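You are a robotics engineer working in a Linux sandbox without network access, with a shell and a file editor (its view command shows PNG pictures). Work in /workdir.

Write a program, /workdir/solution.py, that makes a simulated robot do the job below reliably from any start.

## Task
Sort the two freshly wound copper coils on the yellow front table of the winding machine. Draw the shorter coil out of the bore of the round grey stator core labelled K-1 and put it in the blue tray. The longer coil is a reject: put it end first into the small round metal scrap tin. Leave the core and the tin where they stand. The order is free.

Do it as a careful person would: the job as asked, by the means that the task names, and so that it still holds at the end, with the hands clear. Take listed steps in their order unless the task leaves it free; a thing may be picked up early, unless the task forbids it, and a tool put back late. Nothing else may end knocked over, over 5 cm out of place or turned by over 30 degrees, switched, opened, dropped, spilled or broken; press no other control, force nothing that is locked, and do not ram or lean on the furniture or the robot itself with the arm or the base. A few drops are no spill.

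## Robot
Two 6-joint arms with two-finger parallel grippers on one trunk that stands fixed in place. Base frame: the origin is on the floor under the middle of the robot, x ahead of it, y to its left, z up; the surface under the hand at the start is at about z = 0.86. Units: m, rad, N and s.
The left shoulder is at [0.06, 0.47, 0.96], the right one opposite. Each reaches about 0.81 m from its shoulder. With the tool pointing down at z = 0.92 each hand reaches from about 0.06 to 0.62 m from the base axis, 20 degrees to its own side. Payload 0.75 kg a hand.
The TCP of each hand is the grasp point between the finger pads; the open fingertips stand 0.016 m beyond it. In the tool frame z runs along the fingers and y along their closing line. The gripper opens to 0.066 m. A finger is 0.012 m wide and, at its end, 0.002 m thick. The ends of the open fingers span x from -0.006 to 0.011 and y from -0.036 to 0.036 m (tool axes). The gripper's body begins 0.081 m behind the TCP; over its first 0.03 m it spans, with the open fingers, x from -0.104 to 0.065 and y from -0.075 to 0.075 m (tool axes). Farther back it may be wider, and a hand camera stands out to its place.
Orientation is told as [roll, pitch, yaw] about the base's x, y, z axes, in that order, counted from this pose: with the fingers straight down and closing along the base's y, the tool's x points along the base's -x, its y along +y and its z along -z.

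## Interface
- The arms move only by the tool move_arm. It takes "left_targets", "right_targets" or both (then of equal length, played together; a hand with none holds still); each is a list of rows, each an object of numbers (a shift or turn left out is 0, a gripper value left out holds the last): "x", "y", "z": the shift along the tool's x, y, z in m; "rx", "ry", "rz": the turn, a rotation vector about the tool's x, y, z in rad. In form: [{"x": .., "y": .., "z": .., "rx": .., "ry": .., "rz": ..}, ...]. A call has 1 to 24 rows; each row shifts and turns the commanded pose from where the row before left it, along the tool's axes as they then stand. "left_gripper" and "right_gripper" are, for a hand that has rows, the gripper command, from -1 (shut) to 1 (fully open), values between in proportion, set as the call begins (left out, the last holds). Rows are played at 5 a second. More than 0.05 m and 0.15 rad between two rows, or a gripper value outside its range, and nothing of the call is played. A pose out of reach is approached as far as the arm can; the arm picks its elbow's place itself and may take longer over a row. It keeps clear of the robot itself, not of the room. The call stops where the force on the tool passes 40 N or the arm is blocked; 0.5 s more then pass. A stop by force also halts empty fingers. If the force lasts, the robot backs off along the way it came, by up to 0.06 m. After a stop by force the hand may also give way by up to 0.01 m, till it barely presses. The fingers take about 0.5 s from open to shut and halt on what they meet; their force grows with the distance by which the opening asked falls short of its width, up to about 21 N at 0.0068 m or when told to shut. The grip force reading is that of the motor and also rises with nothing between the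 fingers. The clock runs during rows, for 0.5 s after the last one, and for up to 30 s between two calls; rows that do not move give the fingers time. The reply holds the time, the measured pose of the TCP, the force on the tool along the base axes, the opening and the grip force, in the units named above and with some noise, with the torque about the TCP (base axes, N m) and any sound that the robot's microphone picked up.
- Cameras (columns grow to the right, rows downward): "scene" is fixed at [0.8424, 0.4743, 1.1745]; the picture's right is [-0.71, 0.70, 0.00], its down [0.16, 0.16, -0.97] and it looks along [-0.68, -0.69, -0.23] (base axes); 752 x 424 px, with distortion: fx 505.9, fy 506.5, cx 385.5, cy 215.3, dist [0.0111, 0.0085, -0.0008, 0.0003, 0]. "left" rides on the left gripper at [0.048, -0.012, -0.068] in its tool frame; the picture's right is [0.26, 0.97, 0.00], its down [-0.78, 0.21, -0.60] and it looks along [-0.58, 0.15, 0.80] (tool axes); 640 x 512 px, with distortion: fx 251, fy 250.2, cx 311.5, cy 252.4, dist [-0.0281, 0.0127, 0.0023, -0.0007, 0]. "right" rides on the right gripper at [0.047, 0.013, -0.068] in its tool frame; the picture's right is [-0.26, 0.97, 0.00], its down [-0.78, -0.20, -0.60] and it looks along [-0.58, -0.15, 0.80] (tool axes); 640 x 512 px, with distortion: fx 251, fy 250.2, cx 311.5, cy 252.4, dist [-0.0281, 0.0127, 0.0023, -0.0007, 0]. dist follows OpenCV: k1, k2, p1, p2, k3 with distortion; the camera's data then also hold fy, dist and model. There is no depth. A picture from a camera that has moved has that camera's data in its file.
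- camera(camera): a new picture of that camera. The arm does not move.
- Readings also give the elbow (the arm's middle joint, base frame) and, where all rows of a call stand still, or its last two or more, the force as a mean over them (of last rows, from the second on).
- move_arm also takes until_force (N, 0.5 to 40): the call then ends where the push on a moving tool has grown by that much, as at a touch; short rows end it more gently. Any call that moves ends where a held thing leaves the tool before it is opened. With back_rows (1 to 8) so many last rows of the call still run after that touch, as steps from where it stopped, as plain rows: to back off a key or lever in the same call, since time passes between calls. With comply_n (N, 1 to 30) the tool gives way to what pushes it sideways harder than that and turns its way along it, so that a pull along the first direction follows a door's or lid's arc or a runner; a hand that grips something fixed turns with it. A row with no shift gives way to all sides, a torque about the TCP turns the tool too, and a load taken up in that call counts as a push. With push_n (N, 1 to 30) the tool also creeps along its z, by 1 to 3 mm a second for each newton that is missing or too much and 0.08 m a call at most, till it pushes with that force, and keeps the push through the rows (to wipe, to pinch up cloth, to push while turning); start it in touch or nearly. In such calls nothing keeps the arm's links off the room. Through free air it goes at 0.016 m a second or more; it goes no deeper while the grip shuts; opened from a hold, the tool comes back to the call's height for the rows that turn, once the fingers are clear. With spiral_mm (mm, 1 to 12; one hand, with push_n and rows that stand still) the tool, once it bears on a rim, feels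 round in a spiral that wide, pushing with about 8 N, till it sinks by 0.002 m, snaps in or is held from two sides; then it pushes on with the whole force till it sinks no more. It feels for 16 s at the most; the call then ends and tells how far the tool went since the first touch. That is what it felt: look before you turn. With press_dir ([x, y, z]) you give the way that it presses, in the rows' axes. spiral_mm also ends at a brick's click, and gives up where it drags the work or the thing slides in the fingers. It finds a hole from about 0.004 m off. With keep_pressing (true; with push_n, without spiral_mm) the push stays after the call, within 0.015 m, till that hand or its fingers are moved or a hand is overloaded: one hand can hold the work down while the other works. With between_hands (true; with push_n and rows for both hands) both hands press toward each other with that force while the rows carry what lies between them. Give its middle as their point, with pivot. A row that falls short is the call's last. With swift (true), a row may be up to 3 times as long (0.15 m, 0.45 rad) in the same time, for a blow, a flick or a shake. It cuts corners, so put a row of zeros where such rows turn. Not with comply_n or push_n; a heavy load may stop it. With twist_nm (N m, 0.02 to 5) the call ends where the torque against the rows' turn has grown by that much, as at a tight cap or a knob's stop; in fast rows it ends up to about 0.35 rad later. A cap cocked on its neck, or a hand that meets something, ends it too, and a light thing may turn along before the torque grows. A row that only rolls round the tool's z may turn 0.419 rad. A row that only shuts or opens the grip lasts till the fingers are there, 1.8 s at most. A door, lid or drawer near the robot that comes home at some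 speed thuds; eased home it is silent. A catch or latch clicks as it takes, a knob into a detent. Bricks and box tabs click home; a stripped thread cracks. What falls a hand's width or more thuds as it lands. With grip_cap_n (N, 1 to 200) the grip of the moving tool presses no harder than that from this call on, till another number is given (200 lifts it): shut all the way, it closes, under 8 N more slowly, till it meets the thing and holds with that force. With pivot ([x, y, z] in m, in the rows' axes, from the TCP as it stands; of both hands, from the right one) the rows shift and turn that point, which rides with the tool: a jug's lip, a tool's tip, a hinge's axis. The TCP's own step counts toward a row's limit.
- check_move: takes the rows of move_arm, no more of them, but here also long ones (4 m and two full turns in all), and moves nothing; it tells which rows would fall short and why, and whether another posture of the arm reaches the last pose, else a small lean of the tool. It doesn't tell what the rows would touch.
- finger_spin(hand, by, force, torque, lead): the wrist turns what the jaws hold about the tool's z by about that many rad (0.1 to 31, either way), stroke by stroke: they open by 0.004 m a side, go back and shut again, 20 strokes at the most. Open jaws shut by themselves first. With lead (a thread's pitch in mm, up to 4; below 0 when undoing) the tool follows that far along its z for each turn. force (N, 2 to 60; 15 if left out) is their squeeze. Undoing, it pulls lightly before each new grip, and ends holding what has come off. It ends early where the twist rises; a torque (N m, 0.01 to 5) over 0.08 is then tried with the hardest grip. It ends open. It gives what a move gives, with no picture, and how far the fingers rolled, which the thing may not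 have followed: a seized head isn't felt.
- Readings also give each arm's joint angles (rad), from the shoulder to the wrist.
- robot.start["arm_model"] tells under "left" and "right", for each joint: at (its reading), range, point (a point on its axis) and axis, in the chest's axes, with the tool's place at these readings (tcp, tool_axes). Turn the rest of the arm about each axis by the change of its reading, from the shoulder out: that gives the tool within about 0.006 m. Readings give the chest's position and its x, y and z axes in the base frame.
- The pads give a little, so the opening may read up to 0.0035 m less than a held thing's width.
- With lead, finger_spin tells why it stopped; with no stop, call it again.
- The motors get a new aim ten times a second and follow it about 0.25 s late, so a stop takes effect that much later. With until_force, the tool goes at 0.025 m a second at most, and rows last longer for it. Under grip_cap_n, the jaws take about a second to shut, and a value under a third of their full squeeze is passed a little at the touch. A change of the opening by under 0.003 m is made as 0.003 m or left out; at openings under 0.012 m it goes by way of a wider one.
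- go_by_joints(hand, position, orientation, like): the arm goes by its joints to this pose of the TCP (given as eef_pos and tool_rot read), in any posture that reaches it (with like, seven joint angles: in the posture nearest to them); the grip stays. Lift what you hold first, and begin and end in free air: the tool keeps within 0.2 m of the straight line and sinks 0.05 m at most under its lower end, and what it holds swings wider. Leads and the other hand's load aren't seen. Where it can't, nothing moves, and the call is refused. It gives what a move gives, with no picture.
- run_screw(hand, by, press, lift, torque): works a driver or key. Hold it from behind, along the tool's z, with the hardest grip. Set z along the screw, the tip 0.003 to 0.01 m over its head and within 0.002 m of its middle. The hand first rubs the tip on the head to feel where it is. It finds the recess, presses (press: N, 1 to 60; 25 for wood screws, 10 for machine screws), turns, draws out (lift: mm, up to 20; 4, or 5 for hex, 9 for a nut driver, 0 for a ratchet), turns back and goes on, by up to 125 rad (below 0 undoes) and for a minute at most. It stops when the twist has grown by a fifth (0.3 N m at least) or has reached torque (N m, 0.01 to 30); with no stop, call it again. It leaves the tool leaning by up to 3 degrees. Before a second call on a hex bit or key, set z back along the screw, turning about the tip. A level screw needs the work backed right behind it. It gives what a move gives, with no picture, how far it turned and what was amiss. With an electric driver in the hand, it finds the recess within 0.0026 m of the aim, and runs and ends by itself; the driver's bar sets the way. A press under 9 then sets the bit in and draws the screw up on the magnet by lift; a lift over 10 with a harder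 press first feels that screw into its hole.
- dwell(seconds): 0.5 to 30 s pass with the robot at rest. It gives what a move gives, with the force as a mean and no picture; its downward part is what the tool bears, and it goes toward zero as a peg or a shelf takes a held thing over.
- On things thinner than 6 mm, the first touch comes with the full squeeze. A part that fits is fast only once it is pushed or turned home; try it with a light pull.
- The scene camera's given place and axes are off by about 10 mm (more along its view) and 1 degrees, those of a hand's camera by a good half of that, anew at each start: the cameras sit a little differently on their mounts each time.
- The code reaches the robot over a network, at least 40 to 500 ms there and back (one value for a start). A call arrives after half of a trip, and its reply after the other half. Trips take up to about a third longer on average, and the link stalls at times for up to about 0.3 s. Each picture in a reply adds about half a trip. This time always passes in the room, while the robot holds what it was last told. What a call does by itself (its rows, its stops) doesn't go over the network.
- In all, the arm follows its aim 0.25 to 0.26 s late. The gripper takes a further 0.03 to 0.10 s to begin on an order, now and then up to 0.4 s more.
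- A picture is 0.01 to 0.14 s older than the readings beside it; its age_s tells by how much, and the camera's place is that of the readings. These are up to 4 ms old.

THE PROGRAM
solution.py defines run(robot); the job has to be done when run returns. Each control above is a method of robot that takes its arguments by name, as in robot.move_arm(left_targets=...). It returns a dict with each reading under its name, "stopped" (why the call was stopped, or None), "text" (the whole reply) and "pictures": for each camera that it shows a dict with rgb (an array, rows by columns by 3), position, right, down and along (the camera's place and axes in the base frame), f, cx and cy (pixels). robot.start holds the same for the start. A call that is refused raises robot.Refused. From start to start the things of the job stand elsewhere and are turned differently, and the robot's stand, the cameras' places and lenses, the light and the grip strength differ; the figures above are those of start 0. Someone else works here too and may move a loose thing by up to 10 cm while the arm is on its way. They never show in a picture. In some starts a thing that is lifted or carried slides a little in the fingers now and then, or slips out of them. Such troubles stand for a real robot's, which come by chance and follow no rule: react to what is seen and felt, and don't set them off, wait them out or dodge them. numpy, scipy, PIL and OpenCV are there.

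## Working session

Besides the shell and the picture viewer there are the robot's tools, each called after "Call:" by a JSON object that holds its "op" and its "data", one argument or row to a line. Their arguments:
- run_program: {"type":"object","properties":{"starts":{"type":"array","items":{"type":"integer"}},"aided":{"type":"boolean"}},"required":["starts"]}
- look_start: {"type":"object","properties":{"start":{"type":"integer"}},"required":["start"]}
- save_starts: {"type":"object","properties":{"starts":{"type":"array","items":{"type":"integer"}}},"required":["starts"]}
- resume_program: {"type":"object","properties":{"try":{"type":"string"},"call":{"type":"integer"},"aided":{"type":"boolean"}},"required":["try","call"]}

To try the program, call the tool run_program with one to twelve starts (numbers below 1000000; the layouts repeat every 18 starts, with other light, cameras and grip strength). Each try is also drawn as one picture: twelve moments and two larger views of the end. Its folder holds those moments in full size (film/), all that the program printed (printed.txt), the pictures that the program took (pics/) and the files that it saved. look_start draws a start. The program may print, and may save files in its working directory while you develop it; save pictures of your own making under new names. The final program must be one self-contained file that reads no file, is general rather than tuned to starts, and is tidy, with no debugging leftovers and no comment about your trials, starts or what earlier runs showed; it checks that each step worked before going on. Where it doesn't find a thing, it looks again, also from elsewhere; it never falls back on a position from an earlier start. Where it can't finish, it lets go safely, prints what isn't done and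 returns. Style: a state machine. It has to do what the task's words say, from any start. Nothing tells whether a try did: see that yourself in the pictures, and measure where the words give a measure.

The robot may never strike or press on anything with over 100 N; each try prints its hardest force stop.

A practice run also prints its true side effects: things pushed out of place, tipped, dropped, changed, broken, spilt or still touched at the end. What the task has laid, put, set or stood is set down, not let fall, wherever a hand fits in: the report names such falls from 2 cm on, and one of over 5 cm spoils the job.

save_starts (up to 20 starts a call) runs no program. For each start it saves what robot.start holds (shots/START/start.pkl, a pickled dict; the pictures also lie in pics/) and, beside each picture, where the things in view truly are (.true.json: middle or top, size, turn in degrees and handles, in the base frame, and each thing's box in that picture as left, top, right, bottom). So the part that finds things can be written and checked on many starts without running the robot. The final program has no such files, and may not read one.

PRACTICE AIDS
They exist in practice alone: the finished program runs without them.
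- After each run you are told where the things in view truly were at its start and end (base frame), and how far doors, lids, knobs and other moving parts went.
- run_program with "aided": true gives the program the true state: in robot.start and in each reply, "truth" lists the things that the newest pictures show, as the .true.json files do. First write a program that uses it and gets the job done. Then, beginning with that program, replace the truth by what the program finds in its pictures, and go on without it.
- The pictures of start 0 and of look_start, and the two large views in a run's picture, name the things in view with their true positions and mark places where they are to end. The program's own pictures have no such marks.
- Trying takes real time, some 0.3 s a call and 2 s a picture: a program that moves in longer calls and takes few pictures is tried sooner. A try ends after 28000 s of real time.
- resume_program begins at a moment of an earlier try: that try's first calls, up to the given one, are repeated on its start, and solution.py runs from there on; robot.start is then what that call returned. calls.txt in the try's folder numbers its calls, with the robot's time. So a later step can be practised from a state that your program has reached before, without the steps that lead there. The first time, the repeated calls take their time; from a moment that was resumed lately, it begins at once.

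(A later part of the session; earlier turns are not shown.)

```bash
cd /workdir/dev && ls && wc -l p*.py && cat p1_base.py
```

```text
build.sh
common.py
errfit.py
final.py
fing.pkl
fing.py
fing2.pkl
fing2.py
hand.py
kin.py
p1_base.py
p2_coils.py
p3_plan.py
p4_job.py
rep.py
spy.py
t_belief.py
t_feat.py
t_land.py
t_load.py
t_mask.py
t_patch.py
t_plan.py
t_replay.py
tp.pkl
truepose.py
vis.py
  525 p1_base.py
  194 p2_coils.py
  166 p3_plan.py
  294 p4_job.py
 1179 total
"""Sort the two copper coils: the short one from the core into the tray, the long one end first into the tin.

The hand cameras find the things and, from their outlines, calibrate the arms. Grasps and
placings are chosen from candidates by reach and clearance. A state machine runs the job.
"""
from dataclasses import dataclass, replace

import cv2
import numpy as np
from scipy.linalg import block_diag
from scipy.optimize import least_squares
from scipy.spatial import ConvexHull
from scipy.spatial.transform import Rotation

# Sizes of the things, in m.
TABLE_Z = 0.86
FLOOR = 0.003
CORE_R, CORE_H, BORE_R = 0.055, 0.04, 0.025
TIN_R, TIN_H = 0.04, 0.055
TRAY_HALF, TRAY_H, TRAY_CORNER = np.array([0.095, 0.065]), 0.028, 0.015
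COIL_R = 0.018
COIL_LENGTH = {'short': 0.072, 'long': 0.098}
TOP = {'core': TABLE_Z + CORE_H, 'tin': TABLE_Z + TIN_H, 'tray': TABLE_Z + TRAY_H}
WALL = {'core': CORE_R - BORE_R, 'tin': 0.002, 'tray': 0.005}
GOAL = {'short': 'tray', 'long': 'tin'}

# The near corner of the machine's control panel, from the core's middle, and the height of its knobs.
PANEL = np.array([0.15, -0.35, TABLE_Z + 0.075])

# The part of the table that is searched, as a map seen from above.
CELL = 0.002
MAP = np.stack(np.meshgrid(np.arange(0.14, 0.76, CELL), np.arange(-0.46, 0.42, CELL), indexing='ij'), -1)

# The hand, in tool axes. FINGERTIP is the outline that the hand camera sees, y outward from the pad.
FULL_OPENING = 0.066
PAD = np.array([0.002, 0.0, 0.008])
FINGERTIP = np.array([[0.0124, 0.0116, -0.008], [0.0078, 0.0003, 0.016],
                      [-0.0019, 0.0, 0.015], [-0.0101, 0.0021, -0.008]])
# Sections of a finger (z, least x, greatest x, thickness) and boxes round the rest of the hand (x, y and z ranges).
FINGER = np.array([[0.016, -0.002, 0.008, 0.002], [-0.008, -0.010, 0.0125, 0.012],
                   [-0.048, -0.025, 0.025, 0.027], [-0.081, -0.022, 0.022, 0.030]])
HAND_BODY = [[(-0.022, 0.03), (-0.075, 0.075), (-0.115, -0.081)], [(-0.104, -0.03), (-0.025, 0.025), (-0.135, -0.098)],
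             [(0.045, 0.063), (-0.02, 0.02), (-0.085, -0.070)], [(-0.04, 0.04), (-0.04, 0.04), (-0.2, -0.115)]]

HOVER = 0.075
GRIP_RANGE = (0.024, 0.046)
EMPTY_OPENING = 0.005
RELEASE_OPENING = 0.048
MAX_TRIES = 6
PARK = np.array([0.24, 0.32, 1.08])
LOOKOUTS = {'left': [(0.38, 0.06, 1.05), (0.46, 0.20, 1.05), (0.32, -0.03, 1.05)],
            'right': [(0.38, -0.15, 1.05), (0.48, -0.24, 1.05), (0.33, -0.02, 1.05)]}
STILL = {'x': 0.0}

# How far a joint trails its command when it moves up and when it moves down, in rad.
LAG_UP = np.array([0.003, 0.011, 0.010, 0.002, 0.003, 0.003])
LAG_DOWN = np.array([-0.003, -0.023, -0.009, -0.002, -0.007, -0.003])

# Expected errors of an arm: joint offsets, base shift, tool turn, and a part that drifts with the posture.
DRIFT_SIGMA = np.array([0.002] * 3 + [0.009] * 3)
ARM_SIGMA = np.r_[np.radians([1.2, 1.0, 1.0, 3.0, 2.0, 2.0]), [0.004] * 3, [0.008] * 3, DRIFT_SIGMA]

UP = np.array([0.0, 0.0, 1.0])
TOOL_DOWN = np.diag([-1.0, 1.0, -1.0])


# ---------------------------------------------------------------- geometry

def rot(v):
    return cv2.Rodrigues(np.asarray(v, float))[0]


def rotvec(m):
    return Rotation.from_matrix(m).as_rotvec()


def unit(v):
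    return v / np.maximum(np.linalg.norm(v, axis=-1, keepdims=True), 1e-12)


def ramp(x, zero, one):
    return np.clip((x - zero) / (one - zero), 0, 1)


def wrap(angle, period=2 * np.pi):
    return (angle + period / 2) % period - period / 2


def level(angle):
    return np.array([np.cos(angle), np.sin(angle), 0.0])


def heading_of(v):
    return np.arctan2(v[1], v[0])


def tool_axes(heading, tilt, flipped):
    """Fingers leaning by tilt toward heading. The hand camera is on the lower side, or on the upper if flipped."""
    return rot(UP * heading) @ rot([0, -tilt, 0]) @ TOOL_DOWN @ rot(UP * np.pi * flipped)


LOOK_DOWN = tool_axes(0, 0.5, True)


def box_distance(xy, half, corner):
    """Signed distance from the outline of a rectangle with round corners."""
    d = np.abs(xy) - half + corner
    return np.linalg.norm(np.maximum(d, 0), axis=-1) + np.minimum(d.max(-1), 0) - corner


def side_distance(name, xy, place):
    """Signed distance, seen from above, from the outline of the core, tin or tray at place (x, y, yaw)."""
    if name == 'tray':
        return box_distance((xy - place[:2]) @ rot(UP * place[2])[:2, :2], TRAY_HALF, TRAY_CORNER)
    return np.linalg.norm(xy - place[:2], axis=-1) - (CORE_R if name == 'core' else TIN_R)


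def solid(a, b):
    """Signed distance from a body that is bounded in two ways, at right angles, with signed distances a and b."""
    return np.hypot(np.maximum(a, 0), np.maximum(b, 0)) + np.minimum(np.maximum(a, b), 0)


def ground(xy, places):
    """The height of the table, or of the core, tin or tray where they stand."""
    z = np.full(xy.shape[:-1], TABLE_Z)
    for name, place in places.items():
        d = side_distance(name, xy, place)
        z = np.where(d < 0, np.where(d > -WALL[name], TOP[name], TABLE_Z + FLOOR), z)
    return z


def top_outline(name, place):
    """Points on the upper outer edge of the core, tin or tray, and the outward directions there."""
    if name == 'tray':
        points, outward = [], []
        for k in range(4):
            turn = rot(UP * k * np.pi / 2)
            a, b = TRAY_HALF[::-1] if k % 2 else TRAY_HALF
            t = np.arange(TRAY_CORNER - b, b - TRAY_CORNER, 0.006)
            points.append(a * turn[:, 0] + t[:, None] * turn[:, 1])
            outward.append(np.tile(turn[:, 0], (len(t), 1)))
        points, outward = np.vstack(points), np.vstack(outward)
    else:
        a = np.linspace(0, 2 * np.pi, 72, endpoint=False)
        outward = np.c_[np.cos(a), np.sin(a), 0 * a]
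        points = outward * (CORE_R if name == 'core' else TIN_R)
    turn = rot(UP * place[2])
    return points @ turn.T + np.r_[place[:2], TOP[name]], outward @ turn.T


# ---------------------------------------------------------------- pictures

def sample(image, px, outside=0.0):
    px = np.asarray(px, np.float32)
    grid = px.reshape(-1, px.shape[-2], 2)
    return cv2.remap(image, grid, None, cv2.INTER_LINEAR, borderValue=outside).reshape(px.shape[:-1])


def find_edges(image, px, normal, reach):
    """Offsets along the normals at which the image rises most steeply, and by how much it rises."""
    steps = np.arange(-reach - 1.5, reach + 1.51, 0.25)
    profile = sample(image, px[:, None] + steps[None, :, None] * normal[:, None], np.nan)
    rise = np.nan_to_num(profile[:, 12:] - profile[:, :-12])
    near = np.abs(np.arange(rise.shape[1]) - rise.argmax(1)[:, None]) <= 6
    weight = near * np.maximum(rise - 0.6 * rise.max(1, keepdims=True), 0) + 1e-9
    return weight @ steps[6:-6] / weight.sum(1), rise.max(1)


class View:
    """A picture with its colour classes, its lens and the camera's place."""

    def __init__(self, picture):
        self.pos = np.array(picture['position'], float)
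        self.axes = Rotation.from_matrix(np.array([picture[k] for k in ('right', 'down', 'along')]).T).as_matrix()
        self.focal = np.array([picture['f'], picture.get('fy', picture['f'])])
        self.centre = np.array([picture['cx'], picture['cy']])
        self.dist = np.array(picture.get('dist', np.zeros(5)), float)

        rgb = cv2.GaussianBlur(np.asarray(picture['rgb'], np.float32) / 255, (0, 0), 0.7)
        hue, sat, self.value = cv2.split(cv2.cvtColor(rgb, cv2.COLOR_RGB2HSV))
        r, g, b = cv2.split(rgb)
        table = (hue > 38) & (hue < 68) & (sat > 0.55) & (self.value > 0.4)
        table_hue = np.median(hue[table]) if table.sum() > 2000 else 48.0
        warmth = (np.minimum(r, g) - b) / (self.value + 0.03)
        self.lack_of_blue = 1 - b
        orange = (hue < min(table_hue - 12, 37)) & (sat > 0.3) & (r - g > 0.07)
        wire_on_blue = ((hue < 15) | (hue > 280)) & (sat > 0.17) & (r - g > 0.04)
        self.copper = (orange | wire_on_blue).astype(np.float32)
        self.blue = ramp((b - r) / (self.value + 0.03), 0.28, 0.40) * ((hue > 200) & (hue < 245) & (self.value > 0.15))
        self.yellow = ramp(warmth, 0.12, 0.32) * ((hue > 30) & (hue < 75)) * (1 - self.copper)
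        self.grey = ramp(warmth, 0.26, 0.10) * (1 - self.blue) * (1 - self.copper) * ramp(self.value, 0.15, 0.27)
        self.clear = np.ones_like(self.value)

    def pixels(self, points):
        """Pixels of points that are given in the camera's own axes."""
        xy = np.clip(points[..., :2] / np.maximum(points[..., 2:], 1e-4), -3, 3)
        x, y = xy[..., 0], xy[..., 1]
        k1, k2, p1, p2, k3 = self.dist
        r2 = x * x + y * y
        k = 1 + r2 * (k1 + r2 * (k2 + r2 * k3))
        bent = np.stack([x * k + 2 * p1 * x * y + p2 * (r2 + 2 * x * x),
                         y * k + p1 * (r2 + 2 * y * y) + 2 * p2 * x * y], -1)
        return bent * self.focal + self.centre

    def project(self, points):
        return self.pixels((points - self.pos) @ self.axes)

    def on_plane(self, px, point, normal=UP):
        """Where the rays through these pixels meet a plane."""
        lens = np.array([[self.focal[0], 0, self.centre[0]], [0, self.focal[1], self.centre[1]], [0, 0, 1]])
        xy = cv2.undistortPoints(np.asarray(px, float).reshape(-1, 1, 2), lens, self.dist)[:, 0]
        rays = np.c_[xy, np.ones(len(xy))] @ self.axes.T
        return self.pos + rays * ((point - self.pos) @ normal / np.minimum(rays @ normal, -1e-3))[:, None]

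    def from_above(self, z, *images):
        """The images laid out on the map at height z; what is hidden or seen at a grazing angle is zero."""
        points = np.dstack([MAP, np.full(MAP.shape[:2], z)])
        px, steep = self.project(points), unit(self.pos - points)[..., 2] > 0.38
        return [sample(image * self.clear, px) * steep for image in images]

    def hide_fingers(self, mount, opening):
        pos, axes = mount
        for side in (-1, 1):
            a, b, c, d = self.pixels(((FINGERTIP + [0, opening / 2, 0]) * [1, side, 1] - pos) @ axes)
            outer, inner = b + 900 * unit(a - b), c + 900 * unit(d - c)
            shape = np.array([outer, b, c, inner, outer + inner - b]).round().astype(np.int32)
            cv2.fillPoly(self.clear, [shape], 0)
            cv2.polylines(self.clear, [shape], True, 0, 7)


def locate_camera(view, mount, opening):
    """The hand camera's place in the tool frame from the fingertips in its picture, and the share of them that fits."""
    pos, axes = mount
    t = np.linspace(0.1, 0.9, 12)[:, None]
    edges = [(side, a, b) for side in (-1, 1)
             for corners in [(FINGERTIP + [0, opening / 2, 0]) * [1, side, 1]] for a, b in zip(corners, corners[1:])]
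    points = np.vstack([a + t * (b - a) for _, a, b in edges])
    ahead = np.vstack([a + (t + 0.01) * (b - a) for _, a, b in edges])
    sides = np.repeat([side for side, _, _ in edges], len(t))[:, None]
    light = np.minimum(view.value, 0.6)

    def outline(place):
        px = view.pixels((points - place) @ axes)
        return px, unit(view.pixels((ahead - place) @ axes) - px)[:, ::-1] * [-1, 1] * sides

    across, depth = np.arange(-0.016, 0.0161, 0.001), np.arange(-0.028, 0.0281, 0.002)
    places = pos + np.stack(np.meshgrid(across, across, depth), -1).reshape(-1, 3) @ axes.T
    px, normal = view.pixels((points - places[:, None]) @ axes), outline(pos)[1]
    contrast = sample(light, px + 4 * normal) - np.maximum(sample(light, px - 4 * normal, 1.0), 0.22)
    pos = places[contrast.mean(1).argmax()]
    for reach in (6, 3):
        px, normal = outline(pos)
        offset, rise = find_edges(light, px, normal, reach)
        seen, sure = px + offset[:, None] * normal, rise > 0.08
        fit = least_squares(lambda p: ((outline(p)[0] - seen) * normal).sum(1) * sure, pos, x_scale=0.003, loss='cauchy')
        pos = fit.x
    return pos, np.mean(sure & (np.abs(fit.fun) < 1.5))


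def spot(view, name):
    """Rough places (x, y, yaw) that may be the core, tin or tray: its colour within its outline, yellow around it."""
    free = 1 - view.copper
    body, yellow, seen = view.from_above(TOP[name], view.blue if name == 'tray' else view.grey, view.yellow, free)
    reach = 0.13 if name == 'tray' else 0.07
    g = np.arange(-reach, reach + CELL / 2, CELL)
    cells = np.stack(np.meshgrid(g, g, indexing='ij'), -1)

    def share(image, zone):
        zone = zone.astype(np.float32) / zone.sum()
        visible = cv2.filter2D(seen, -1, zone, borderType=cv2.BORDER_CONSTANT)
        return cv2.filter2D(image, -1, zone, borderType=cv2.BORDER_CONSTANT) / np.maximum(visible, 0.45)

    places = []
    for yaw in np.radians(np.arange(0, 180, 6)) if name == 'tray' else [0.0]:
        d = side_distance(name, cells, np.array([0, 0, yaw]))
        within, around = (d < -0.002) & (d > (-0.03 if name == 'tray' else -0.012)), (d > 0.002) & (d < 0.012)
        score = share(body - yellow, within) - share(body, around) + 0.3 * share(yellow, around)
        for _ in range(1 if name == 'tray' else 3):
            cell = np.unravel_index(score.argmax(), score.shape)
            places.append((score[cell], np.r_[MAP[cell], yaw]))
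            score[np.linalg.norm(MAP - MAP[cell], axis=-1) < 0.04] = 0
    places.sort(key=lambda item: -item[0])
    return [place for score, place in places[:1 if name == 'tray' else 3] if score > 0.5]


# ---------------------------------------------------------------- arms

class Arm:
    """Kinematics and readings of one arm. error holds its calibration, laid out as ARM_SIGMA."""

    def __init__(self, name, start):
        model = start['arm_model'][name]
        chest, origin = np.array(start['chest axes'], float).T, np.array(start['chest position'])
        self.name = name
        self.used = [i for i, axis in enumerate(model['axis']) if np.linalg.norm(axis) > 0.5]
        self.home = np.array(model['at'])[self.used]
        self.limits = np.array(model['range'])[self.used]
        self.points = np.array(model['point'])[self.used] @ chest.T + origin
        self.joint_axes = unit(np.array(model['axis'])[self.used] @ chest.T)
        self.tcp = chest @ model['tcp'] + origin
        self.tcp_axes = Rotation.from_matrix(chest @ np.array(model['tool_axes']).T).as_matrix()
        self.side = np.sign(self.points[0, 1])
        self.error = np.zeros(len(ARM_SIGMA))
        self.read(start)
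        self.command = self.q.copy()
        view = View(start['pictures'][name])
        self.mount = (self.tcp_axes.T @ (view.pos - self.tcp), self.tcp_axes.T @ view.axes)

    def read(self, reply):
        self.q = np.array(reply[self.name + '_joint angles'])[self.used]
        self.opening = reply[self.name + '_opening']

    def chain(self, q):
        """The TCP, the tool's axes, and the point and axis of each joint, without calibration."""
        turn, shift, points, axes = np.eye(3), np.zeros(3), [], []
        for angle, point, axis in zip(q - self.home, self.points, self.joint_axes):
            points.append(turn @ point + shift)
            axes.append(turn @ axis)
            turn = turn @ rot(axis * angle)
            shift = points[-1] - turn @ point
        return turn @ self.tcp + shift, turn @ self.tcp_axes, np.array(points), np.array(axes)

    def pose(self, q=None, error=None):
        """Where the tool truly is at these joint readings."""
        e = self.error if error is None else error
        pos, axes = self.chain((self.q if q is None else q) + e[:6])[:2]
        return pos + e[6:9] + e[12:15], rot(e[15:18]) @ axes @ rot(e[9:12])

    def camera(self, error=None):
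        pos, axes = self.pose(error=error)
        return pos + axes @ self.mount[0], axes @ self.mount[1]

    def solve(self, pos, axes, seed, least_room=0.0):
        """Joint readings near seed that bring the tool to this pose, or None."""
        e = self.error
        pos, axes = pos - e[6:9] - e[12:15], rot(-e[15:18]) @ axes @ rot(-e[9:12])
        q = seed + e[:6]
        for _ in range(30):
            at, turned, points, joint_axes = self.chain(q)
            miss = np.r_[pos - at, 0.2 * rotvec(axes @ turned.T)]
            if np.linalg.norm(miss) < 2e-4:
                q = q - e[:6]
                q[3:] = wrap(q[3:])
                return q if self.room(q) > least_room else None
            jacobian = np.r_[np.cross(joint_axes, at - points).T, 0.2 * joint_axes.T]
            step = np.linalg.solve(jacobian.T @ jacobian + 1e-5 * np.eye(6), jacobian.T @ miss)
            q = q + step * min(1.0, 0.5 / np.abs(step).max())
        return None

    def room(self, q):
        """How far, in rad, these joints stay from their ends, from a stretched elbow and from a straight wrist."""
        return min((q - self.limits[:, 0]).min() - 0.06, (self.limits[:, 1] - q).min() - 0.06, q[2] - 0.4, q[4] - 0.2)

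    def reach(self, pos, axes):
        """Joint readings for this pose with the elbow up and the wrist bent forward, or None."""
        wrist = pos - 0.2 * axes[:, 2] - self.points[0]
        seed = np.array([self.home[0], 0.2, 1.5, 0.0, 1.2, 0.0])
        seed[0] += self.joint_axes[0, 2] * wrap(heading_of(wrist) - heading_of(self.tcp - self.points[0]))
        if np.linalg.norm(wrist[:2]) > 0.62:
            return None
        _, turned, _, joint_axes = self.chain(seed)
        forearm, pitch = joint_axes[3], joint_axes[4]
        wanted = unit(np.cross(forearm, axes[:, 2])) * np.sign(np.cross(forearm, turned[:, 2]) @ pitch)
        seed[3] = np.arctan2(np.cross(pitch, wanted) @ forearm, pitch @ wanted)
        _, turned, _, joint_axes = self.chain(seed)
        seed[5] = np.arctan2(np.cross(turned[:, 1], axes[:, 1]) @ joint_axes[5], turned[:, 1] @ axes[:, 1])
        return self.solve(pos, axes, seed)

    def line(self, q, pos, axes, step=0.015):
        """Joint readings along the straight way from q to this pose, or None."""
        start, start_axes = self.pose(q)
        turn = rotvec(axes @ start_axes.T)
        n = int(max(np.linalg.norm(pos - start) / step, np.linalg.norm(turn) / (5 * step))) + 1
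        way = [q]
        for t in np.arange(1, n + 1) / n:
            q = self.solve(start + t * (pos - start), rot(t * turn) @ start_axes, q, min(self.room(way[0]), 0) - 0.03)
            if q is None or np.abs(q - way[-1]).max() > 0.6:
                return None
            way.append(q)
        return way[1:]

    def sweep(self, q, goal, step=0.03):
        """Joint readings along the way from q to goal on which all joints turn evenly."""
        poses = [self.pose(q + t * (goal - q)) for t in np.linspace(0, 1, 9)]
        longest = max(max(np.linalg.norm(b[0] - a[0]) / step, np.linalg.norm(rotvec(a[1].T @ b[1])) / 0.11)
                      for a, b in zip(poses, poses[1:]))
        n = int(max(8 * longest, np.abs(goal - q).max() / 0.15)) + 1
        return [q + t * (goal - q) for t in np.arange(1, n + 1) / n]

    def rows(self, way):
        """The rows of move_arm for this way, with the commanded joints after each; they lead the joints by their lag."""
        rows, last, command = [], self.q, self.command
        lag = np.clip(command - last, 2 * LAG_DOWN, 2 * LAG_UP)
        for q in way:
            up, down = (np.maximum(lag, LAG_UP), np.minimum(lag, LAG_DOWN)) if len(way) == 1 else (LAG_UP, LAG_DOWN)
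            lag = np.where(q - last > 0.002, up, np.where(q - last < -0.002, down, lag))
            (a, a_axes), (b, b_axes) = self.chain(command)[:2], self.chain(q + lag)[:2]
            parts = int(max(np.linalg.norm(b - a) / 0.045, np.linalg.norm(rotvec(a_axes.T @ b_axes)) / 0.135)) + 1
            for joints in np.linspace(command, q + lag, parts + 1)[1:]:
                b, b_axes = self.chain(joints)[:2]
                values = np.r_[a_axes.T @ (b - a), rotvec(a_axes.T @ b_axes)]
                rows.append((dict(zip(('x', 'y', 'z', 'rx', 'ry', 'rz'), values.tolist())), joints))
                a, a_axes = b, b_axes
            last, command = q, q + lag
        return rows


# ---------------------------------------------------------------- calibration and the places of core, tin and tray

class Belief:
    """One Gaussian estimate of both arms' errors and of where the core, the tin and the tray stand."""

    def __init__(self, arms):
        n = len(ARM_SIGMA)
        self.arms = arms
        self.slot = {name: np.arange(n) + n * i for i, name in enumerate(arms)}
        self.slot.update({name: np.arange(3) + n * len(arms) + 3 * i for i, name in enumerate(TOP)})
        self.cov = np.diag(np.r_[np.tile(ARM_SIGMA, len(arms)), np.ones(3 * len(TOP))] ** 2)
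        self.mean = np.zeros(len(self.cov))
        self.places = {}
        self.last_q = {name: arm.q for name, arm in arms.items()}

    def observe(self, arm, view):
        """Take in a picture of this arm's camera, put the view in its true place and return the names found in it."""
        self._drift(arm)
        view.pos, view.axes = arm.camera(self.mean[self.slot[arm.name]])
        found = {}
        for name in TOP:
            for place in spot(view, name) + ([self.places[name]] if name in self.places else []):
                if self._fit(arm, view, {name: place})[2][name]:
                    found[name] = place
                    break
        while found:
            mean, cov, fits = self._fit(arm, view, found)
            if all(fits.values()):
                self._join(mean, cov, list(found))
                break
            found = {name: place for name, place in found.items() if fits[name]}
        for name, each in self.arms.items():
            each.error = self.mean[self.slot[name]]
        view.pos, view.axes = arm.camera()
        self.places = {name: self.mean[self.slot[name]] for name in {*self.places, *found}
                       if name in found or not self._gone(view, name)}
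        return set(found)

    def _drift(self, arm):
        keep = np.exp(-np.linalg.norm(arm.q - self.last_q[arm.name]) / 1.5 - 0.02)
        self.last_q[arm.name] = arm.q
        drift = self.slot[arm.name][-len(DRIFT_SIGMA):]
        self.mean[drift] *= keep
        self.cov[drift] *= keep
        self.cov[:, drift] *= keep
        self.cov[drift, drift] += (1 - keep ** 2) * DRIFT_SIGMA ** 2

    def _fit(self, arm, view, found):
        """Fit the arm's errors and new places of these things to their edges. Also tells which outlines fit."""
        n = len(self.mean)
        prior = np.r_[self.mean, np.concatenate(list(found.values()))]
        information = block_diag(np.linalg.inv(self.cov), np.diag(np.tile([400.0, 400.0, 4.0], len(found))))
        active = np.r_[self.slot[arm.name], np.arange(n, len(prior))]
        outlines = [top_outline(name, np.zeros(3)) for name in found]
        owner = np.repeat(list(found), [len(points) for points, _ in outlines])

        def placed(x, part):
            return np.vstack([outline[part] @ rot(UP * yaw).T + np.array([px, py, 0]) * (part == 0)
                              for outline, (px, py, yaw) in zip(outlines, x[n:].reshape(-1, 3))])

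        def pixels(x, shift=0.0):
            pos, axes = arm.camera(x[self.slot[arm.name]])
            return view.pixels((placed(x, 0) + shift - pos) @ axes)

        x = prior.copy()
        for reach in (10, 7, 5, 3, 3, 2):
            px, outward = pixels(x), placed(x, 1)
            normal = unit(pixels(x, 1e-4 * np.cross(UP, outward)) - px)[:, ::-1] * [-1, 1]
            normal *= np.sign(((pixels(x, 1e-4 * outward) - px) * normal).sum(1))[:, None]
            offset, rise = find_edges(view.lack_of_blue, px, normal, reach)
            edge = px + offset[:, None] * normal
            against_sky = (owner != 'tray') | (((view.pos - placed(x, 0)) * outward).sum(1) < 0)
            visible = against_sky & (sample(view.clear * (1 - view.copper), px) > 0.9)
            sure = visible & (rise > 0.07) & (sample(view.yellow, edge + 3 * normal) > 0.3)
            weight = sure / (1 + (offset / (0.4 * reach)) ** 2) / 1.5 ** 2
            jacobian = np.zeros((len(px), len(x)))
            for i in active:
                jacobian[:, i] = ((pixels(x + 1e-5 * (np.arange(len(x)) == i)) - px) * normal).sum(1) / 1e-5
            cov = np.linalg.inv(information + jacobian.T @ (weight[:, None] * jacobian))
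            step = cov @ (jacobian.T @ (weight * offset) - information @ (x - prior))
            x = x + step
        good = sure & (np.abs(offset - jacobian @ step) < 1.2)
        plausible = (x - prior)[:n] @ information[:n, :n] @ (x - prior)[:n] < 40
        fits = {}
        for i, name in enumerate(found):
            mine, xy = owner == name, n + 3 * i + np.arange(2)
            pinned = np.linalg.eigvalsh(np.linalg.inv(cov)[np.ix_(xy, xy)])[0] > 0.002 ** -2
            fits[name] = plausible and pinned and good[mine].sum() >= max(22, 0.5 * visible[mine].sum())
        return x, cov, fits

    def _join(self, mean, cov, names):
        """Tie each new place to the old one unless the thing has moved; then the new places take over."""
        n = len(self.mean)
        new = {name: n + 3 * i + np.arange(3) for i, name in enumerate(names)}

        def difference(name):
            rows = (np.eye(len(mean))[new[name]] - np.eye(len(mean))[self.slot[name]])[:3 if name == 'tray' else 2]
            change = wrap(rows @ mean, np.pi)
            spread = rows @ cov @ rows.T + np.diag([0.0012, 0.0012, 0.01][:len(rows)]) ** 2
            return change @ np.linalg.solve(spread, change), rows, change, spread

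        for name in sorted(set(names) & set(self.places), key=lambda name: difference(name)[0]):
            surprise, rows, change, spread = difference(name)
            if surprise < 16:
                gain = cov @ rows.T @ np.linalg.inv(spread)
                mean, cov = mean - gain @ change, cov - gain @ spread @ gain.T
        keep = np.arange(n)
        for name in names:
            keep[self.slot[name]] = new[name]
        self.mean, self.cov = mean[keep], cov[np.ix_(keep, keep)]

    def _gone(self, view, name):
        """Whether the picture shows bare table where the thing should be."""
        points, outward = top_outline(name, self.places[name])
        px = view.project(points - 0.015 * outward)
        seen = sample(view.clear * (1 - view.copper), px)
        steep = (view.pos[2] - TOP[name]) > 0.3 * np.linalg.norm(view.pos[:2] - self.places[name][:2])
        return steep and seen.mean() > 0.3 and (sample(view.yellow, px) * seen).sum() > 0.5 * seen.sum()
```

```bash
cd /workdir/dev && cat p2_coils.py
```

```text
# ---------------------------------------------------------------- coils

@dataclass
class Coil:
    """A coil: its middle, the way to one end (the lower, if it stands), and what it is in or on."""
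    name: str
    centre: np.ndarray
    axis: np.ndarray
    where: str

    @property
    def upright(self):
        return self.where in ('core', 'tin')

    def spine(self, inset=0.0, n=9):
        half = COIL_LENGTH[self.name] / 2 - inset
        return self.centre + np.linspace(-half, half, n)[:, None] * self.axis

    def points(self):
        u, v = np.linalg.svd(self.axis[None])[2][1:]
        a = np.linspace(0, 2 * np.pi, 12, endpoint=False)[:, None]
        return (self.spine()[:, None] + COIL_R * (np.cos(a) * u + np.sin(a) * v)).reshape(-1, 3)

    def distance(self, points):
        along = (points - self.centre) @ self.axis
        across = np.linalg.norm(points - self.centre - along[..., None] * self.axis, axis=-1)
        return solid(across - COIL_R, np.abs(along) - COIL_LENGTH[self.name] / 2)

    def gripped(self, pos, axes):
        """The coil in the axes of a tool at this pose, once the fingers have centred it."""
        return Coil(self.name, (self.centre - pos) @ axes * [1, 0, 1], unit(self.axis @ axes * [1, 0, 1]), 'hand')

    def carried(self, pos, axes):
        return Coil(self.name, pos + axes @ self.centre, axes @ self.axis, 'hand')


def copper_patches(view):
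    """The convex outlines, in pixels, of the copper patches that neither the fingers nor the picture's edge cut."""
    mask = cv2.morphologyEx((view.copper * view.clear).astype(np.uint8), cv2.MORPH_CLOSE, np.ones((5, 5)))
    mask = cv2.morphologyEx(mask, cv2.MORPH_OPEN, np.ones((3, 3)))
    free = cv2.erode(view.clear, np.ones((5, 5)), borderValue=0)
    contours = cv2.findContours(mask, cv2.RETR_EXTERNAL, cv2.CHAIN_APPROX_NONE)[0]
    return [cv2.convexHull(c)[:, 0] for c in contours if len(c) > 60 and sample(free, c[:, 0]).mean() > 0.95]


def in_sight(view, points, places):
    """Whether the camera looks steeply at each point, past the fingers and the walls of core, tin and tray."""
    rays = unit(view.pos - points)
    seen = (rays[:, 2] > 0.65) & (sample(view.clear, view.project(points)) > 0.5)
    for name, place in places.items():
        rise = TOP[name] - points[:, 2]
        at_rim = points[:, :2] + rays[:, :2] * (rise / np.maximum(rays[:, 2], 0.1))[:, None]
        below, above = side_distance(name, points[:, :2], place), side_distance(name, at_rim, place)
        seen &= (rise < 0) | np.where(below < 0, above < -WALL[name], above > 0)
    return seen


def footprint(view, outline, point, normal, half_height):
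    """The outline, seen from above, of a body that reaches half_height to both sides of a plane and fills this patch."""
    low, high = (view.on_plane(outline, point + h * normal, normal) - h * normal for h in (-half_height, half_height))
    area, shape = cv2.intersectConvexConvex(*(cv2.convexHull(1000 * p[:, :2].astype(np.float32)) for p in (low, high)))
    return shape[:, 0] / 1000 if area > 300 else None


def extent(shape, direction):
    """The middle and the size of a shape along a level direction."""
    d = shape @ direction[:2]
    return (d.max(0) + d.min(0)) / 2, d.max(0) - d.min(0)


def strip(shape):
    """The middle, direction, length and width of the narrowest strip round a shape."""
    yaws = np.radians(np.arange(-90, 90, 0.5))
    along = level(yaws[extent(shape, np.array([-np.sin(yaws), np.cos(yaws)]))[1].argmin()])
    aside = np.cross(UP, along)
    (a, length), (b, width) = extent(shape, along), extent(shape, aside)
    return a * along + b * aside, along, length, width


def sunk_coil(view, outline, where, place):
    """The coil, if this patch shows one that stands in the core's bore or in the tin."""
    name, top_z, reach, longest = ('short', 0.915, 0.039, 0.06) if where == 'core' else ('long', 0.93, 0.066, 0.09)
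    shape = footprint(view, outline, UP * (top_z - 0.003), UP, 0.003)
    if shape is None:
        return None
    shape = shape - place[:2]
    middle, along, length, width = strip(shape)
    if np.linalg.norm(shape, axis=1).max() > reach or np.linalg.norm(middle) > reach / 2 or length > longest or width < 0.025:
        return None
    toward = unit(middle) if np.linalg.norm(middle) > 0.005 else along * np.copysign(1, along @ middle)
    aside = np.cross(UP, toward)
    offset = max((shape @ toward[:2]).max() - COIL_R - 0.001, 0.004)
    top = np.r_[place[:2], top_z] + offset * toward + extent(shape, aside)[0] * aside
    axis = unit(np.r_[place[:2], TOP[where] - 0.025] - top)
    return Coil(name, top + axis * (COIL_LENGTH[name] / 2 - 0.010), axis, where)


def lying_coil(view, outline, places):
    """The coil, if this patch shows one that lies on the table, in the tray or on top of a thing."""
    centre, normal = UP * (TABLE_Z + COIL_R), UP
    slopes = np.tan(np.radians(np.arange(-45, 46, 3)))
    for _ in range(3):
        shape = footprint(view, outline, centre, normal, 0.008)
        if shape is None:
            return None
        centre, along, length, width = strip(shape)
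        aside, s = np.cross(UP, along), np.linspace(-0.38, 0.38, 41) * length
        under = centre + s[:, None, None] * along + np.array([[-0.007], [0], [0.007]]) * aside
        heights = (ground(under[..., :2], places).max(1) - slopes[:, None] * s).max(1) + COIL_R * np.hypot(1, slopes)
        centre[2], axis = heights.min(), unit(along + UP * slopes[heights.argmin()])
        normal = np.cross(axis, aside)
    length /= axis @ along
    around = view.project(centre + np.outer([1, 1, -1, -1], axis) * length / 4 + np.outer([1, -1, 1, -1], aside) * 0.03)
    on_table = sample(np.maximum(view.yellow, view.blue), around).sum() > 0.9 or centre[2] > TOP['tray']
    if not (on_table and 0.024 < width < 0.054 and 0.044 < length < 0.118):
        return None
    return Coil(min(COIL_LENGTH, key=lambda name: abs(COIL_LENGTH[name] - length)), centre, axis, 'table')


def find_coils(view, places):
    """The coils that this picture shows whole, by name."""
    coils = {}
    for outline in copper_patches(view):
        sunk = [sunk_coil(view, outline, where, places[where]) for where in ('core', 'tin') if where in places]
        coil = next(filter(None, sunk), None) or lying_coil(view, outline, places)
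        if coil is None or (coil.centre[:2] < MAP[0, 0]).any() or (coil.centre[:2] > MAP[-1, -1]).any():
            continue
        if coil.where == 'table' and 'tray' in places:
            if side_distance('tray', coil.spine(0.005)[:, :2], places['tray']).max() < 0:
                coil.where = 'tray'
        if in_sight(view, coil.spine()[:1] if coil.upright else coil.spine(-0.004) + 0.01 * UP, places).all():
            coils[coil.name] = coil
    return coils


def copper_share(view, coil, places):
    """The share of the coil's place that shows copper, or None if that place cannot be seen."""
    points = coil.centre + 0.75 * (coil.points() - coil.centre)
    seen = in_sight(view, points, places)
    return np.mean(sample(copper_map(view), view.project(points) / 2)[seen] > 0) if seen.mean() > 0.4 else None


def copper_map(view):
    """At half size: 1 within copper patches, -1 where something else shows, nearly 0 behind the fingers."""
    mask = cv2.morphologyEx(view.copper.astype(np.uint8), cv2.MORPH_OPEN, np.ones((2, 2)))
    mask = cv2.morphologyEx(mask, cv2.MORPH_CLOSE, cv2.getStructuringElement(cv2.MORPH_ELLIPSE, (9, 9)))
    cv2.drawContours(mask, cv2.findContours(mask, cv2.RETR_EXTERNAL, cv2.CHAIN_APPROX_SIMPLE)[0], -1, 1, -1)
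    return np.where(mask, 1, -0.1 - 0.9 * view.clear).astype(np.float32)[::2, ::2]


class Load:
    """The held coil, in tool axes. Its shape is carved from a first picture and then followed as it slides or turns."""

    def __init__(self, coil, view, mount):
        self.coil, self.mount = coil, mount
        half = COIL_LENGTH[coil.name] / 2 - (0.008 if coil.name == 'short' else 0)
        g = np.linspace(-0.019, 0.019, 20)
        block = np.stack(np.meshgrid(g * 0.9, g, np.linspace(-half, half, 50)), -1).reshape(-1, 3)
        block = block[box_distance(block[:, :2], np.array([0.0175, 0.0195]), 0.011) < 0]
        kept = block[sample(copper_map(view), self.pixels(view, block, self.seat())) > 0]
        block = kept if len(kept) > 0.5 * len(block) else block
        self.shape = block[ConvexHull(block).vertices]

    def seat(self):
        """The coil's turn about the closing line, and the pads' place across and along it."""
        angle = np.arctan2(self.coil.axis[0], self.coil.axis[2])
        return np.r_[angle, ((PAD - self.coil.centre) @ rot([0, angle, 0]))[::2]]

    def pixels(self, view, points, seat):
        points = PAD + (points - [seat[1], 0, seat[2]]) @ rot([0, seat[0], 0]).T
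        return view.pixels((points - self.mount[0]) @ self.mount[1]) / 2

    def follow(self, view):
        """Fit the shape to a new picture; the seat changes only if another one fits clearly better."""
        copper, old = copper_map(view), self.seat()

        def score(seat):
            hull = cv2.convexHull(np.round(16 * self.pixels(view, self.shape, seat)).astype(np.int32))
            mask = cv2.fillConvexPoly(np.zeros(copper.shape, np.uint8), hull, 1, shift=4)
            return cv2.mean(copper, mask)[0] * cv2.countNonZero(mask) - np.linalg.norm((seat - old) * [200, 15e3, 15e3])

        def grid(middle, steps, counts):
            return middle + steps * np.stack(np.meshgrid(*(np.arange(-n, n + 1) for n in counts)), -1).reshape(-1, 3)

        steps = np.array([0.14, 0.005, 0.005])
        seats = sorted(grid(old, steps, (11, 2, 4)), key=score)[-4:] + [old]
        for scale in (0.5, 0.25, 0.12):
            seats = [max(grid(seat, scale * steps, (2, 1, 1)), key=score) for seat in seats]
        seat = max(seats, key=score)
        if score(seat) > max(score(old) + 150, 1000):
            turn = rot([0, seat[0], 0])
            self.coil = replace(self.coil, centre=PAD - turn @ [seat[1], 0, seat[2]], axis=turn[:, 2])
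```

```bash
cd /workdir/dev && cat p3_plan.py
```

```text
# ---------------------------------------------------------------- planning

@dataclass
class Pose:
    """A planned pose of a hand, the opening that goes with it, and the coil as it then sits in the tool frame."""
    arm: Arm
    pos: np.ndarray
    axes: np.ndarray
    opening: float
    held: Coil
    cost: float


def hand_points(opening):
    """Points on the fingers and on the body of the hand, in tool axes."""
    z = np.linspace(FINGER[0, 0], FINGER[-1, 0], 25)
    back, front, thickness = (np.interp(-z, -FINGER[:, 0], column) for column in FINGER.T[1:])
    fingers = [np.c_[back + t * (front - back), side * (opening / 2 + out * thickness), z]
               for t in (0, 0.33, 0.67, 1) for out in (0, 1) for side in (-1, 1)]
    body = [np.stack(np.meshgrid(*(np.linspace(a, b, 2 + int((b - a) / 0.025)) for a, b in box)), -1).reshape(-1, 3)
            for box in HAND_BODY]
    return np.vstack(fingers), np.vstack(body)


class Planner:
    """Chooses grasps, placings and ways by the arms' reach and by their clearance from what is on the table."""

    def __init__(self, places, coils, panel):
        self.places, self.coils, self.panel = places, coils, panel

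    def wall_distance(self, points):
        d = [solid(np.abs(side_distance(name, points[..., :2], place) + WALL[name] / 2) - WALL[name] / 2,
                   points[..., 2] - TOP[name]) for name, place in self.places.items()]
        beside_panel = np.maximum(self.panel[0] - points[..., 0], points[..., 1] - self.panel[1])
        return np.min(d + [solid(beside_panel, points[..., 2] - self.panel[2])], 0)

    def distance(self, points):
        return np.min([self.wall_distance(points)] + [coil.distance(points) for coil in self.coils], 0)

    def clearance(self, pos, axes, hand, held=None):
        """The least gap of the hand and of what it holds; the hand's body counts as larger than it is."""
        fingers, body = (pos + points @ axes.T for points in hand)
        gaps = [self.distance(fingers).min(), self.distance(body).min() - 0.005, body[:, 2].min() - TABLE_Z - 0.02]
        return min(gaps + ([self.distance(held.carried(pos, axes).points()).min()] if held else []))

    def strain(self, arm, pos, axes):
        """A cost for this pose, infinite out of reach. It is lower for a hand that already hovers over it."""
        low = arm.reach(pos, axes)
        high = None if low is None else arm.solve(pos + HOVER * UP, axes, low)
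        if high is None:
            return np.inf
        room, bend = min(arm.room(low), arm.room(high)), min(low[2], high[2])
        here, here_axes = arm.pose()
        hovering = np.linalg.norm(here[:2] - pos[:2]) < 0.04 and here[2] - pos[2] < HOVER + 0.02
        turn = min(3 * np.linalg.norm(rotvec(here_axes.T @ axes)), 1.5) if hovering else 1.5
        return 2 * ramp(room, 0.3, 0.0) ** 2 + 2 * ramp(bend, 1.2, 0.4) ** 2 + turn

    def grasp_poses(self, coil):
        """Poses that close on the coil near one end, each with the coil's axis toward its free end and a cost."""
        if coil.upright:
            grip = coil.centre - coil.axis * (COIL_LENGTH[coil.name] / 2 - 0.010)
            for heading in np.radians(np.arange(0, 360, 15)):
                for tilt in np.radians([20, 30, 40]):
                    axes = tool_axes(heading, tilt, True)
                    pos = grip - 0.006 * level(heading)
                    pos[2] = max(grip[2] - 0.006, TOP[coil.where] + 0.003 - (hand_points(0)[0] @ axes[2]).min())
                    yield pos, axes, coil.axis, 2 * abs(np.sin(heading - heading_of(coil.axis))) + abs(tilt - 0.7)
            return
        for axis in (coil.axis, -coil.axis):
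            pos = coil.centre - 0.012 * axis * (coil.name == 'long') + 0.004 * UP
            for tilt in np.radians([10, 20, 30, 40]):
                for roll in np.radians([0, -10, 10]):
                    axes = rot(roll * axis) @ tool_axes(heading_of(axis), tilt + np.arcsin(axis[2]), True)
                    yield pos, axes, axis, 2 * abs(tilt - 0.52) + 4 * abs(roll)

    def grasps(self, coil, arms):
        """The possible grasps, the best first."""
        hands = {opening: hand_points(opening) for opening in (FULL_OPENING, 0.056, 0.048)}
        grasps = []
        for pos, axes, axis, cost in self.grasp_poses(coil):
            gaps = {opening: min(self.clearance(pos + h * UP, axes, hand) for h in (0, 0.015, 0.03))
                    for opening, hand in hands.items()}
            costs = {opening: 4 * ramp(gap, 0.003 if coil.where == 'core' else 0.008, -0.004) ** 2 + 30 * (FULL_OPENING - opening)
                     for opening, gap in gaps.items()}
            opening = min(costs, key=costs.get)
            if gaps[opening] > -0.004:
                held = replace(coil, axis=axis).gripped(pos, axes)
                grasps += [Pose(arm, pos, axes, opening, held, cost + costs[opening] + self.strain(arm, pos, axes))
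                           for arm in arms]
        return sorted((grasp for grasp in grasps if grasp.cost < np.inf), key=lambda grasp: grasp.cost)

    def free_spot(self):
        """The spot on the table, before the panel and near the middle, that lies well away from all things."""
        x, y = np.meshgrid(self.panel[0] - np.arange(0.05, 0.17, 0.02), self.panel[1] + np.arange(0.08, 0.55, 0.02))
        spots = np.c_[x.ravel(), y.ravel(), np.full(x.size, TABLE_Z)]
        return spots[(np.minimum(self.distance(spots), 0.07) - 0.05 * np.abs(spots[:, 1])).argmax()]

    def placing_poses(self, held, goal):
        """Poses that stand the held coil in the tin or lay it in the tray or on the table, each with a cost."""
        target = self.free_spot() if goal == 'table' else np.r_[self.places[goal][:2], TABLE_Z + FLOOR]
        for heading in np.radians(np.arange(0, 360, 10)):
            for flipped in (False, True):
                for tilt in np.radians(np.arange(5, 81, 5)):
                    axes = tool_axes(heading, tilt, flipped)
                    coil = held.carried(np.zeros(3), axes)
                    slope = np.arcsin(min(abs(coil.axis[2]), 1))
                    lowest = coil.points()[:, 2].min()
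                    if goal == 'tin' and slope > np.radians(68):
                        middle = coil.centre + coil.axis * (lowest + TIN_H / 2 - coil.centre[2]) / coil.axis[2]
                        cost = 10 * (np.pi / 2 - slope) ** 2
                    elif goal != 'tin' and slope < np.radians(33):
                        middle, cost = coil.centre, 5 * slope ** 2
                    else:
                        continue
                    yield target - np.r_[middle[:2], lowest], axes, cost

    def placing(self, arm, held, goal):
        """The best pose in which to let go of the held coil, or None."""
        hand, options = hand_points(RELEASE_OPENING), []
        for pos, axes, cost in self.placing_poses(held, goal):
            if np.linalg.norm(pos - 0.2 * axes[:, 2] - arm.points[0]) < 0.62:
                gaps = {rise: self.clearance(pos + rise * UP, axes, hand, held) for rise in (0.0, 0.004, 0.008, 0.012)}
                costs = {rise: 4 * ramp(gap, 0.010, -0.002) ** 2 + 120 * rise for rise, gap in gaps.items()}
                rise = min(costs, key=costs.get)
                if gaps[rise] > 0:
                    options.append(Pose(arm, pos + rise * UP, axes, RELEASE_OPENING, held, cost + costs[rise]))
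        best = None
        for option in sorted(options, key=lambda option: option.cost):
            if best and option.cost > best.cost:
                break
            option.cost += self.strain(arm, option.pos, option.axes)
            if option.cost < (best.cost if best else np.inf):
                best = option
        return best

    def grasp(self, coil, arms, goal):
        """The best grasp from which the same hand can also place the coil, or None."""
        best, placing_costs = None, {}
        for grasp in self.grasps(coil, arms):
            if best and grasp.cost > best.cost:
                break
            kind = (grasp.arm.name, round(10 * heading_of(grasp.held.axis[::2])))
            if kind not in placing_costs:
                placing = self.placing(grasp.arm, grasp.held, goal)
                placing_costs[kind] = placing.cost if placing else np.inf
            grasp.cost += placing_costs[kind]
            if grasp.cost < (best.cost if best else np.inf):
                best = grasp
        return best

    def way(self, arm, pos, axes, held):
        """Joint readings along a way to this pose that passes over everything, or None."""
        here, here_axes = arm.pose()
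        hand = hand_points(FULL_OPENING)
        for height in min(here[2], pos[2]) + np.arange(0, 0.2, 0.02):
            up = arm.line(arm.q, np.r_[here[:2], max(here[2], height)], here_axes)
            over = arm.reach(np.r_[pos[:2], max(pos[2], height)], axes)
            down = None if over is None else arm.line(over, pos, axes)
            if up and down:
                across = arm.sweep(up[-1], over)
                poses = [arm.pose(q) for q in across]
                if all(self.clearance(*pose, hand, held) > 0.018 and pose[0][2] > TABLE_Z + 0.08 for pose in poses):
                    return up[:len(up) * (height > here[2])] + across + down[:len(down) * (height > pos[2])]
        return None
```

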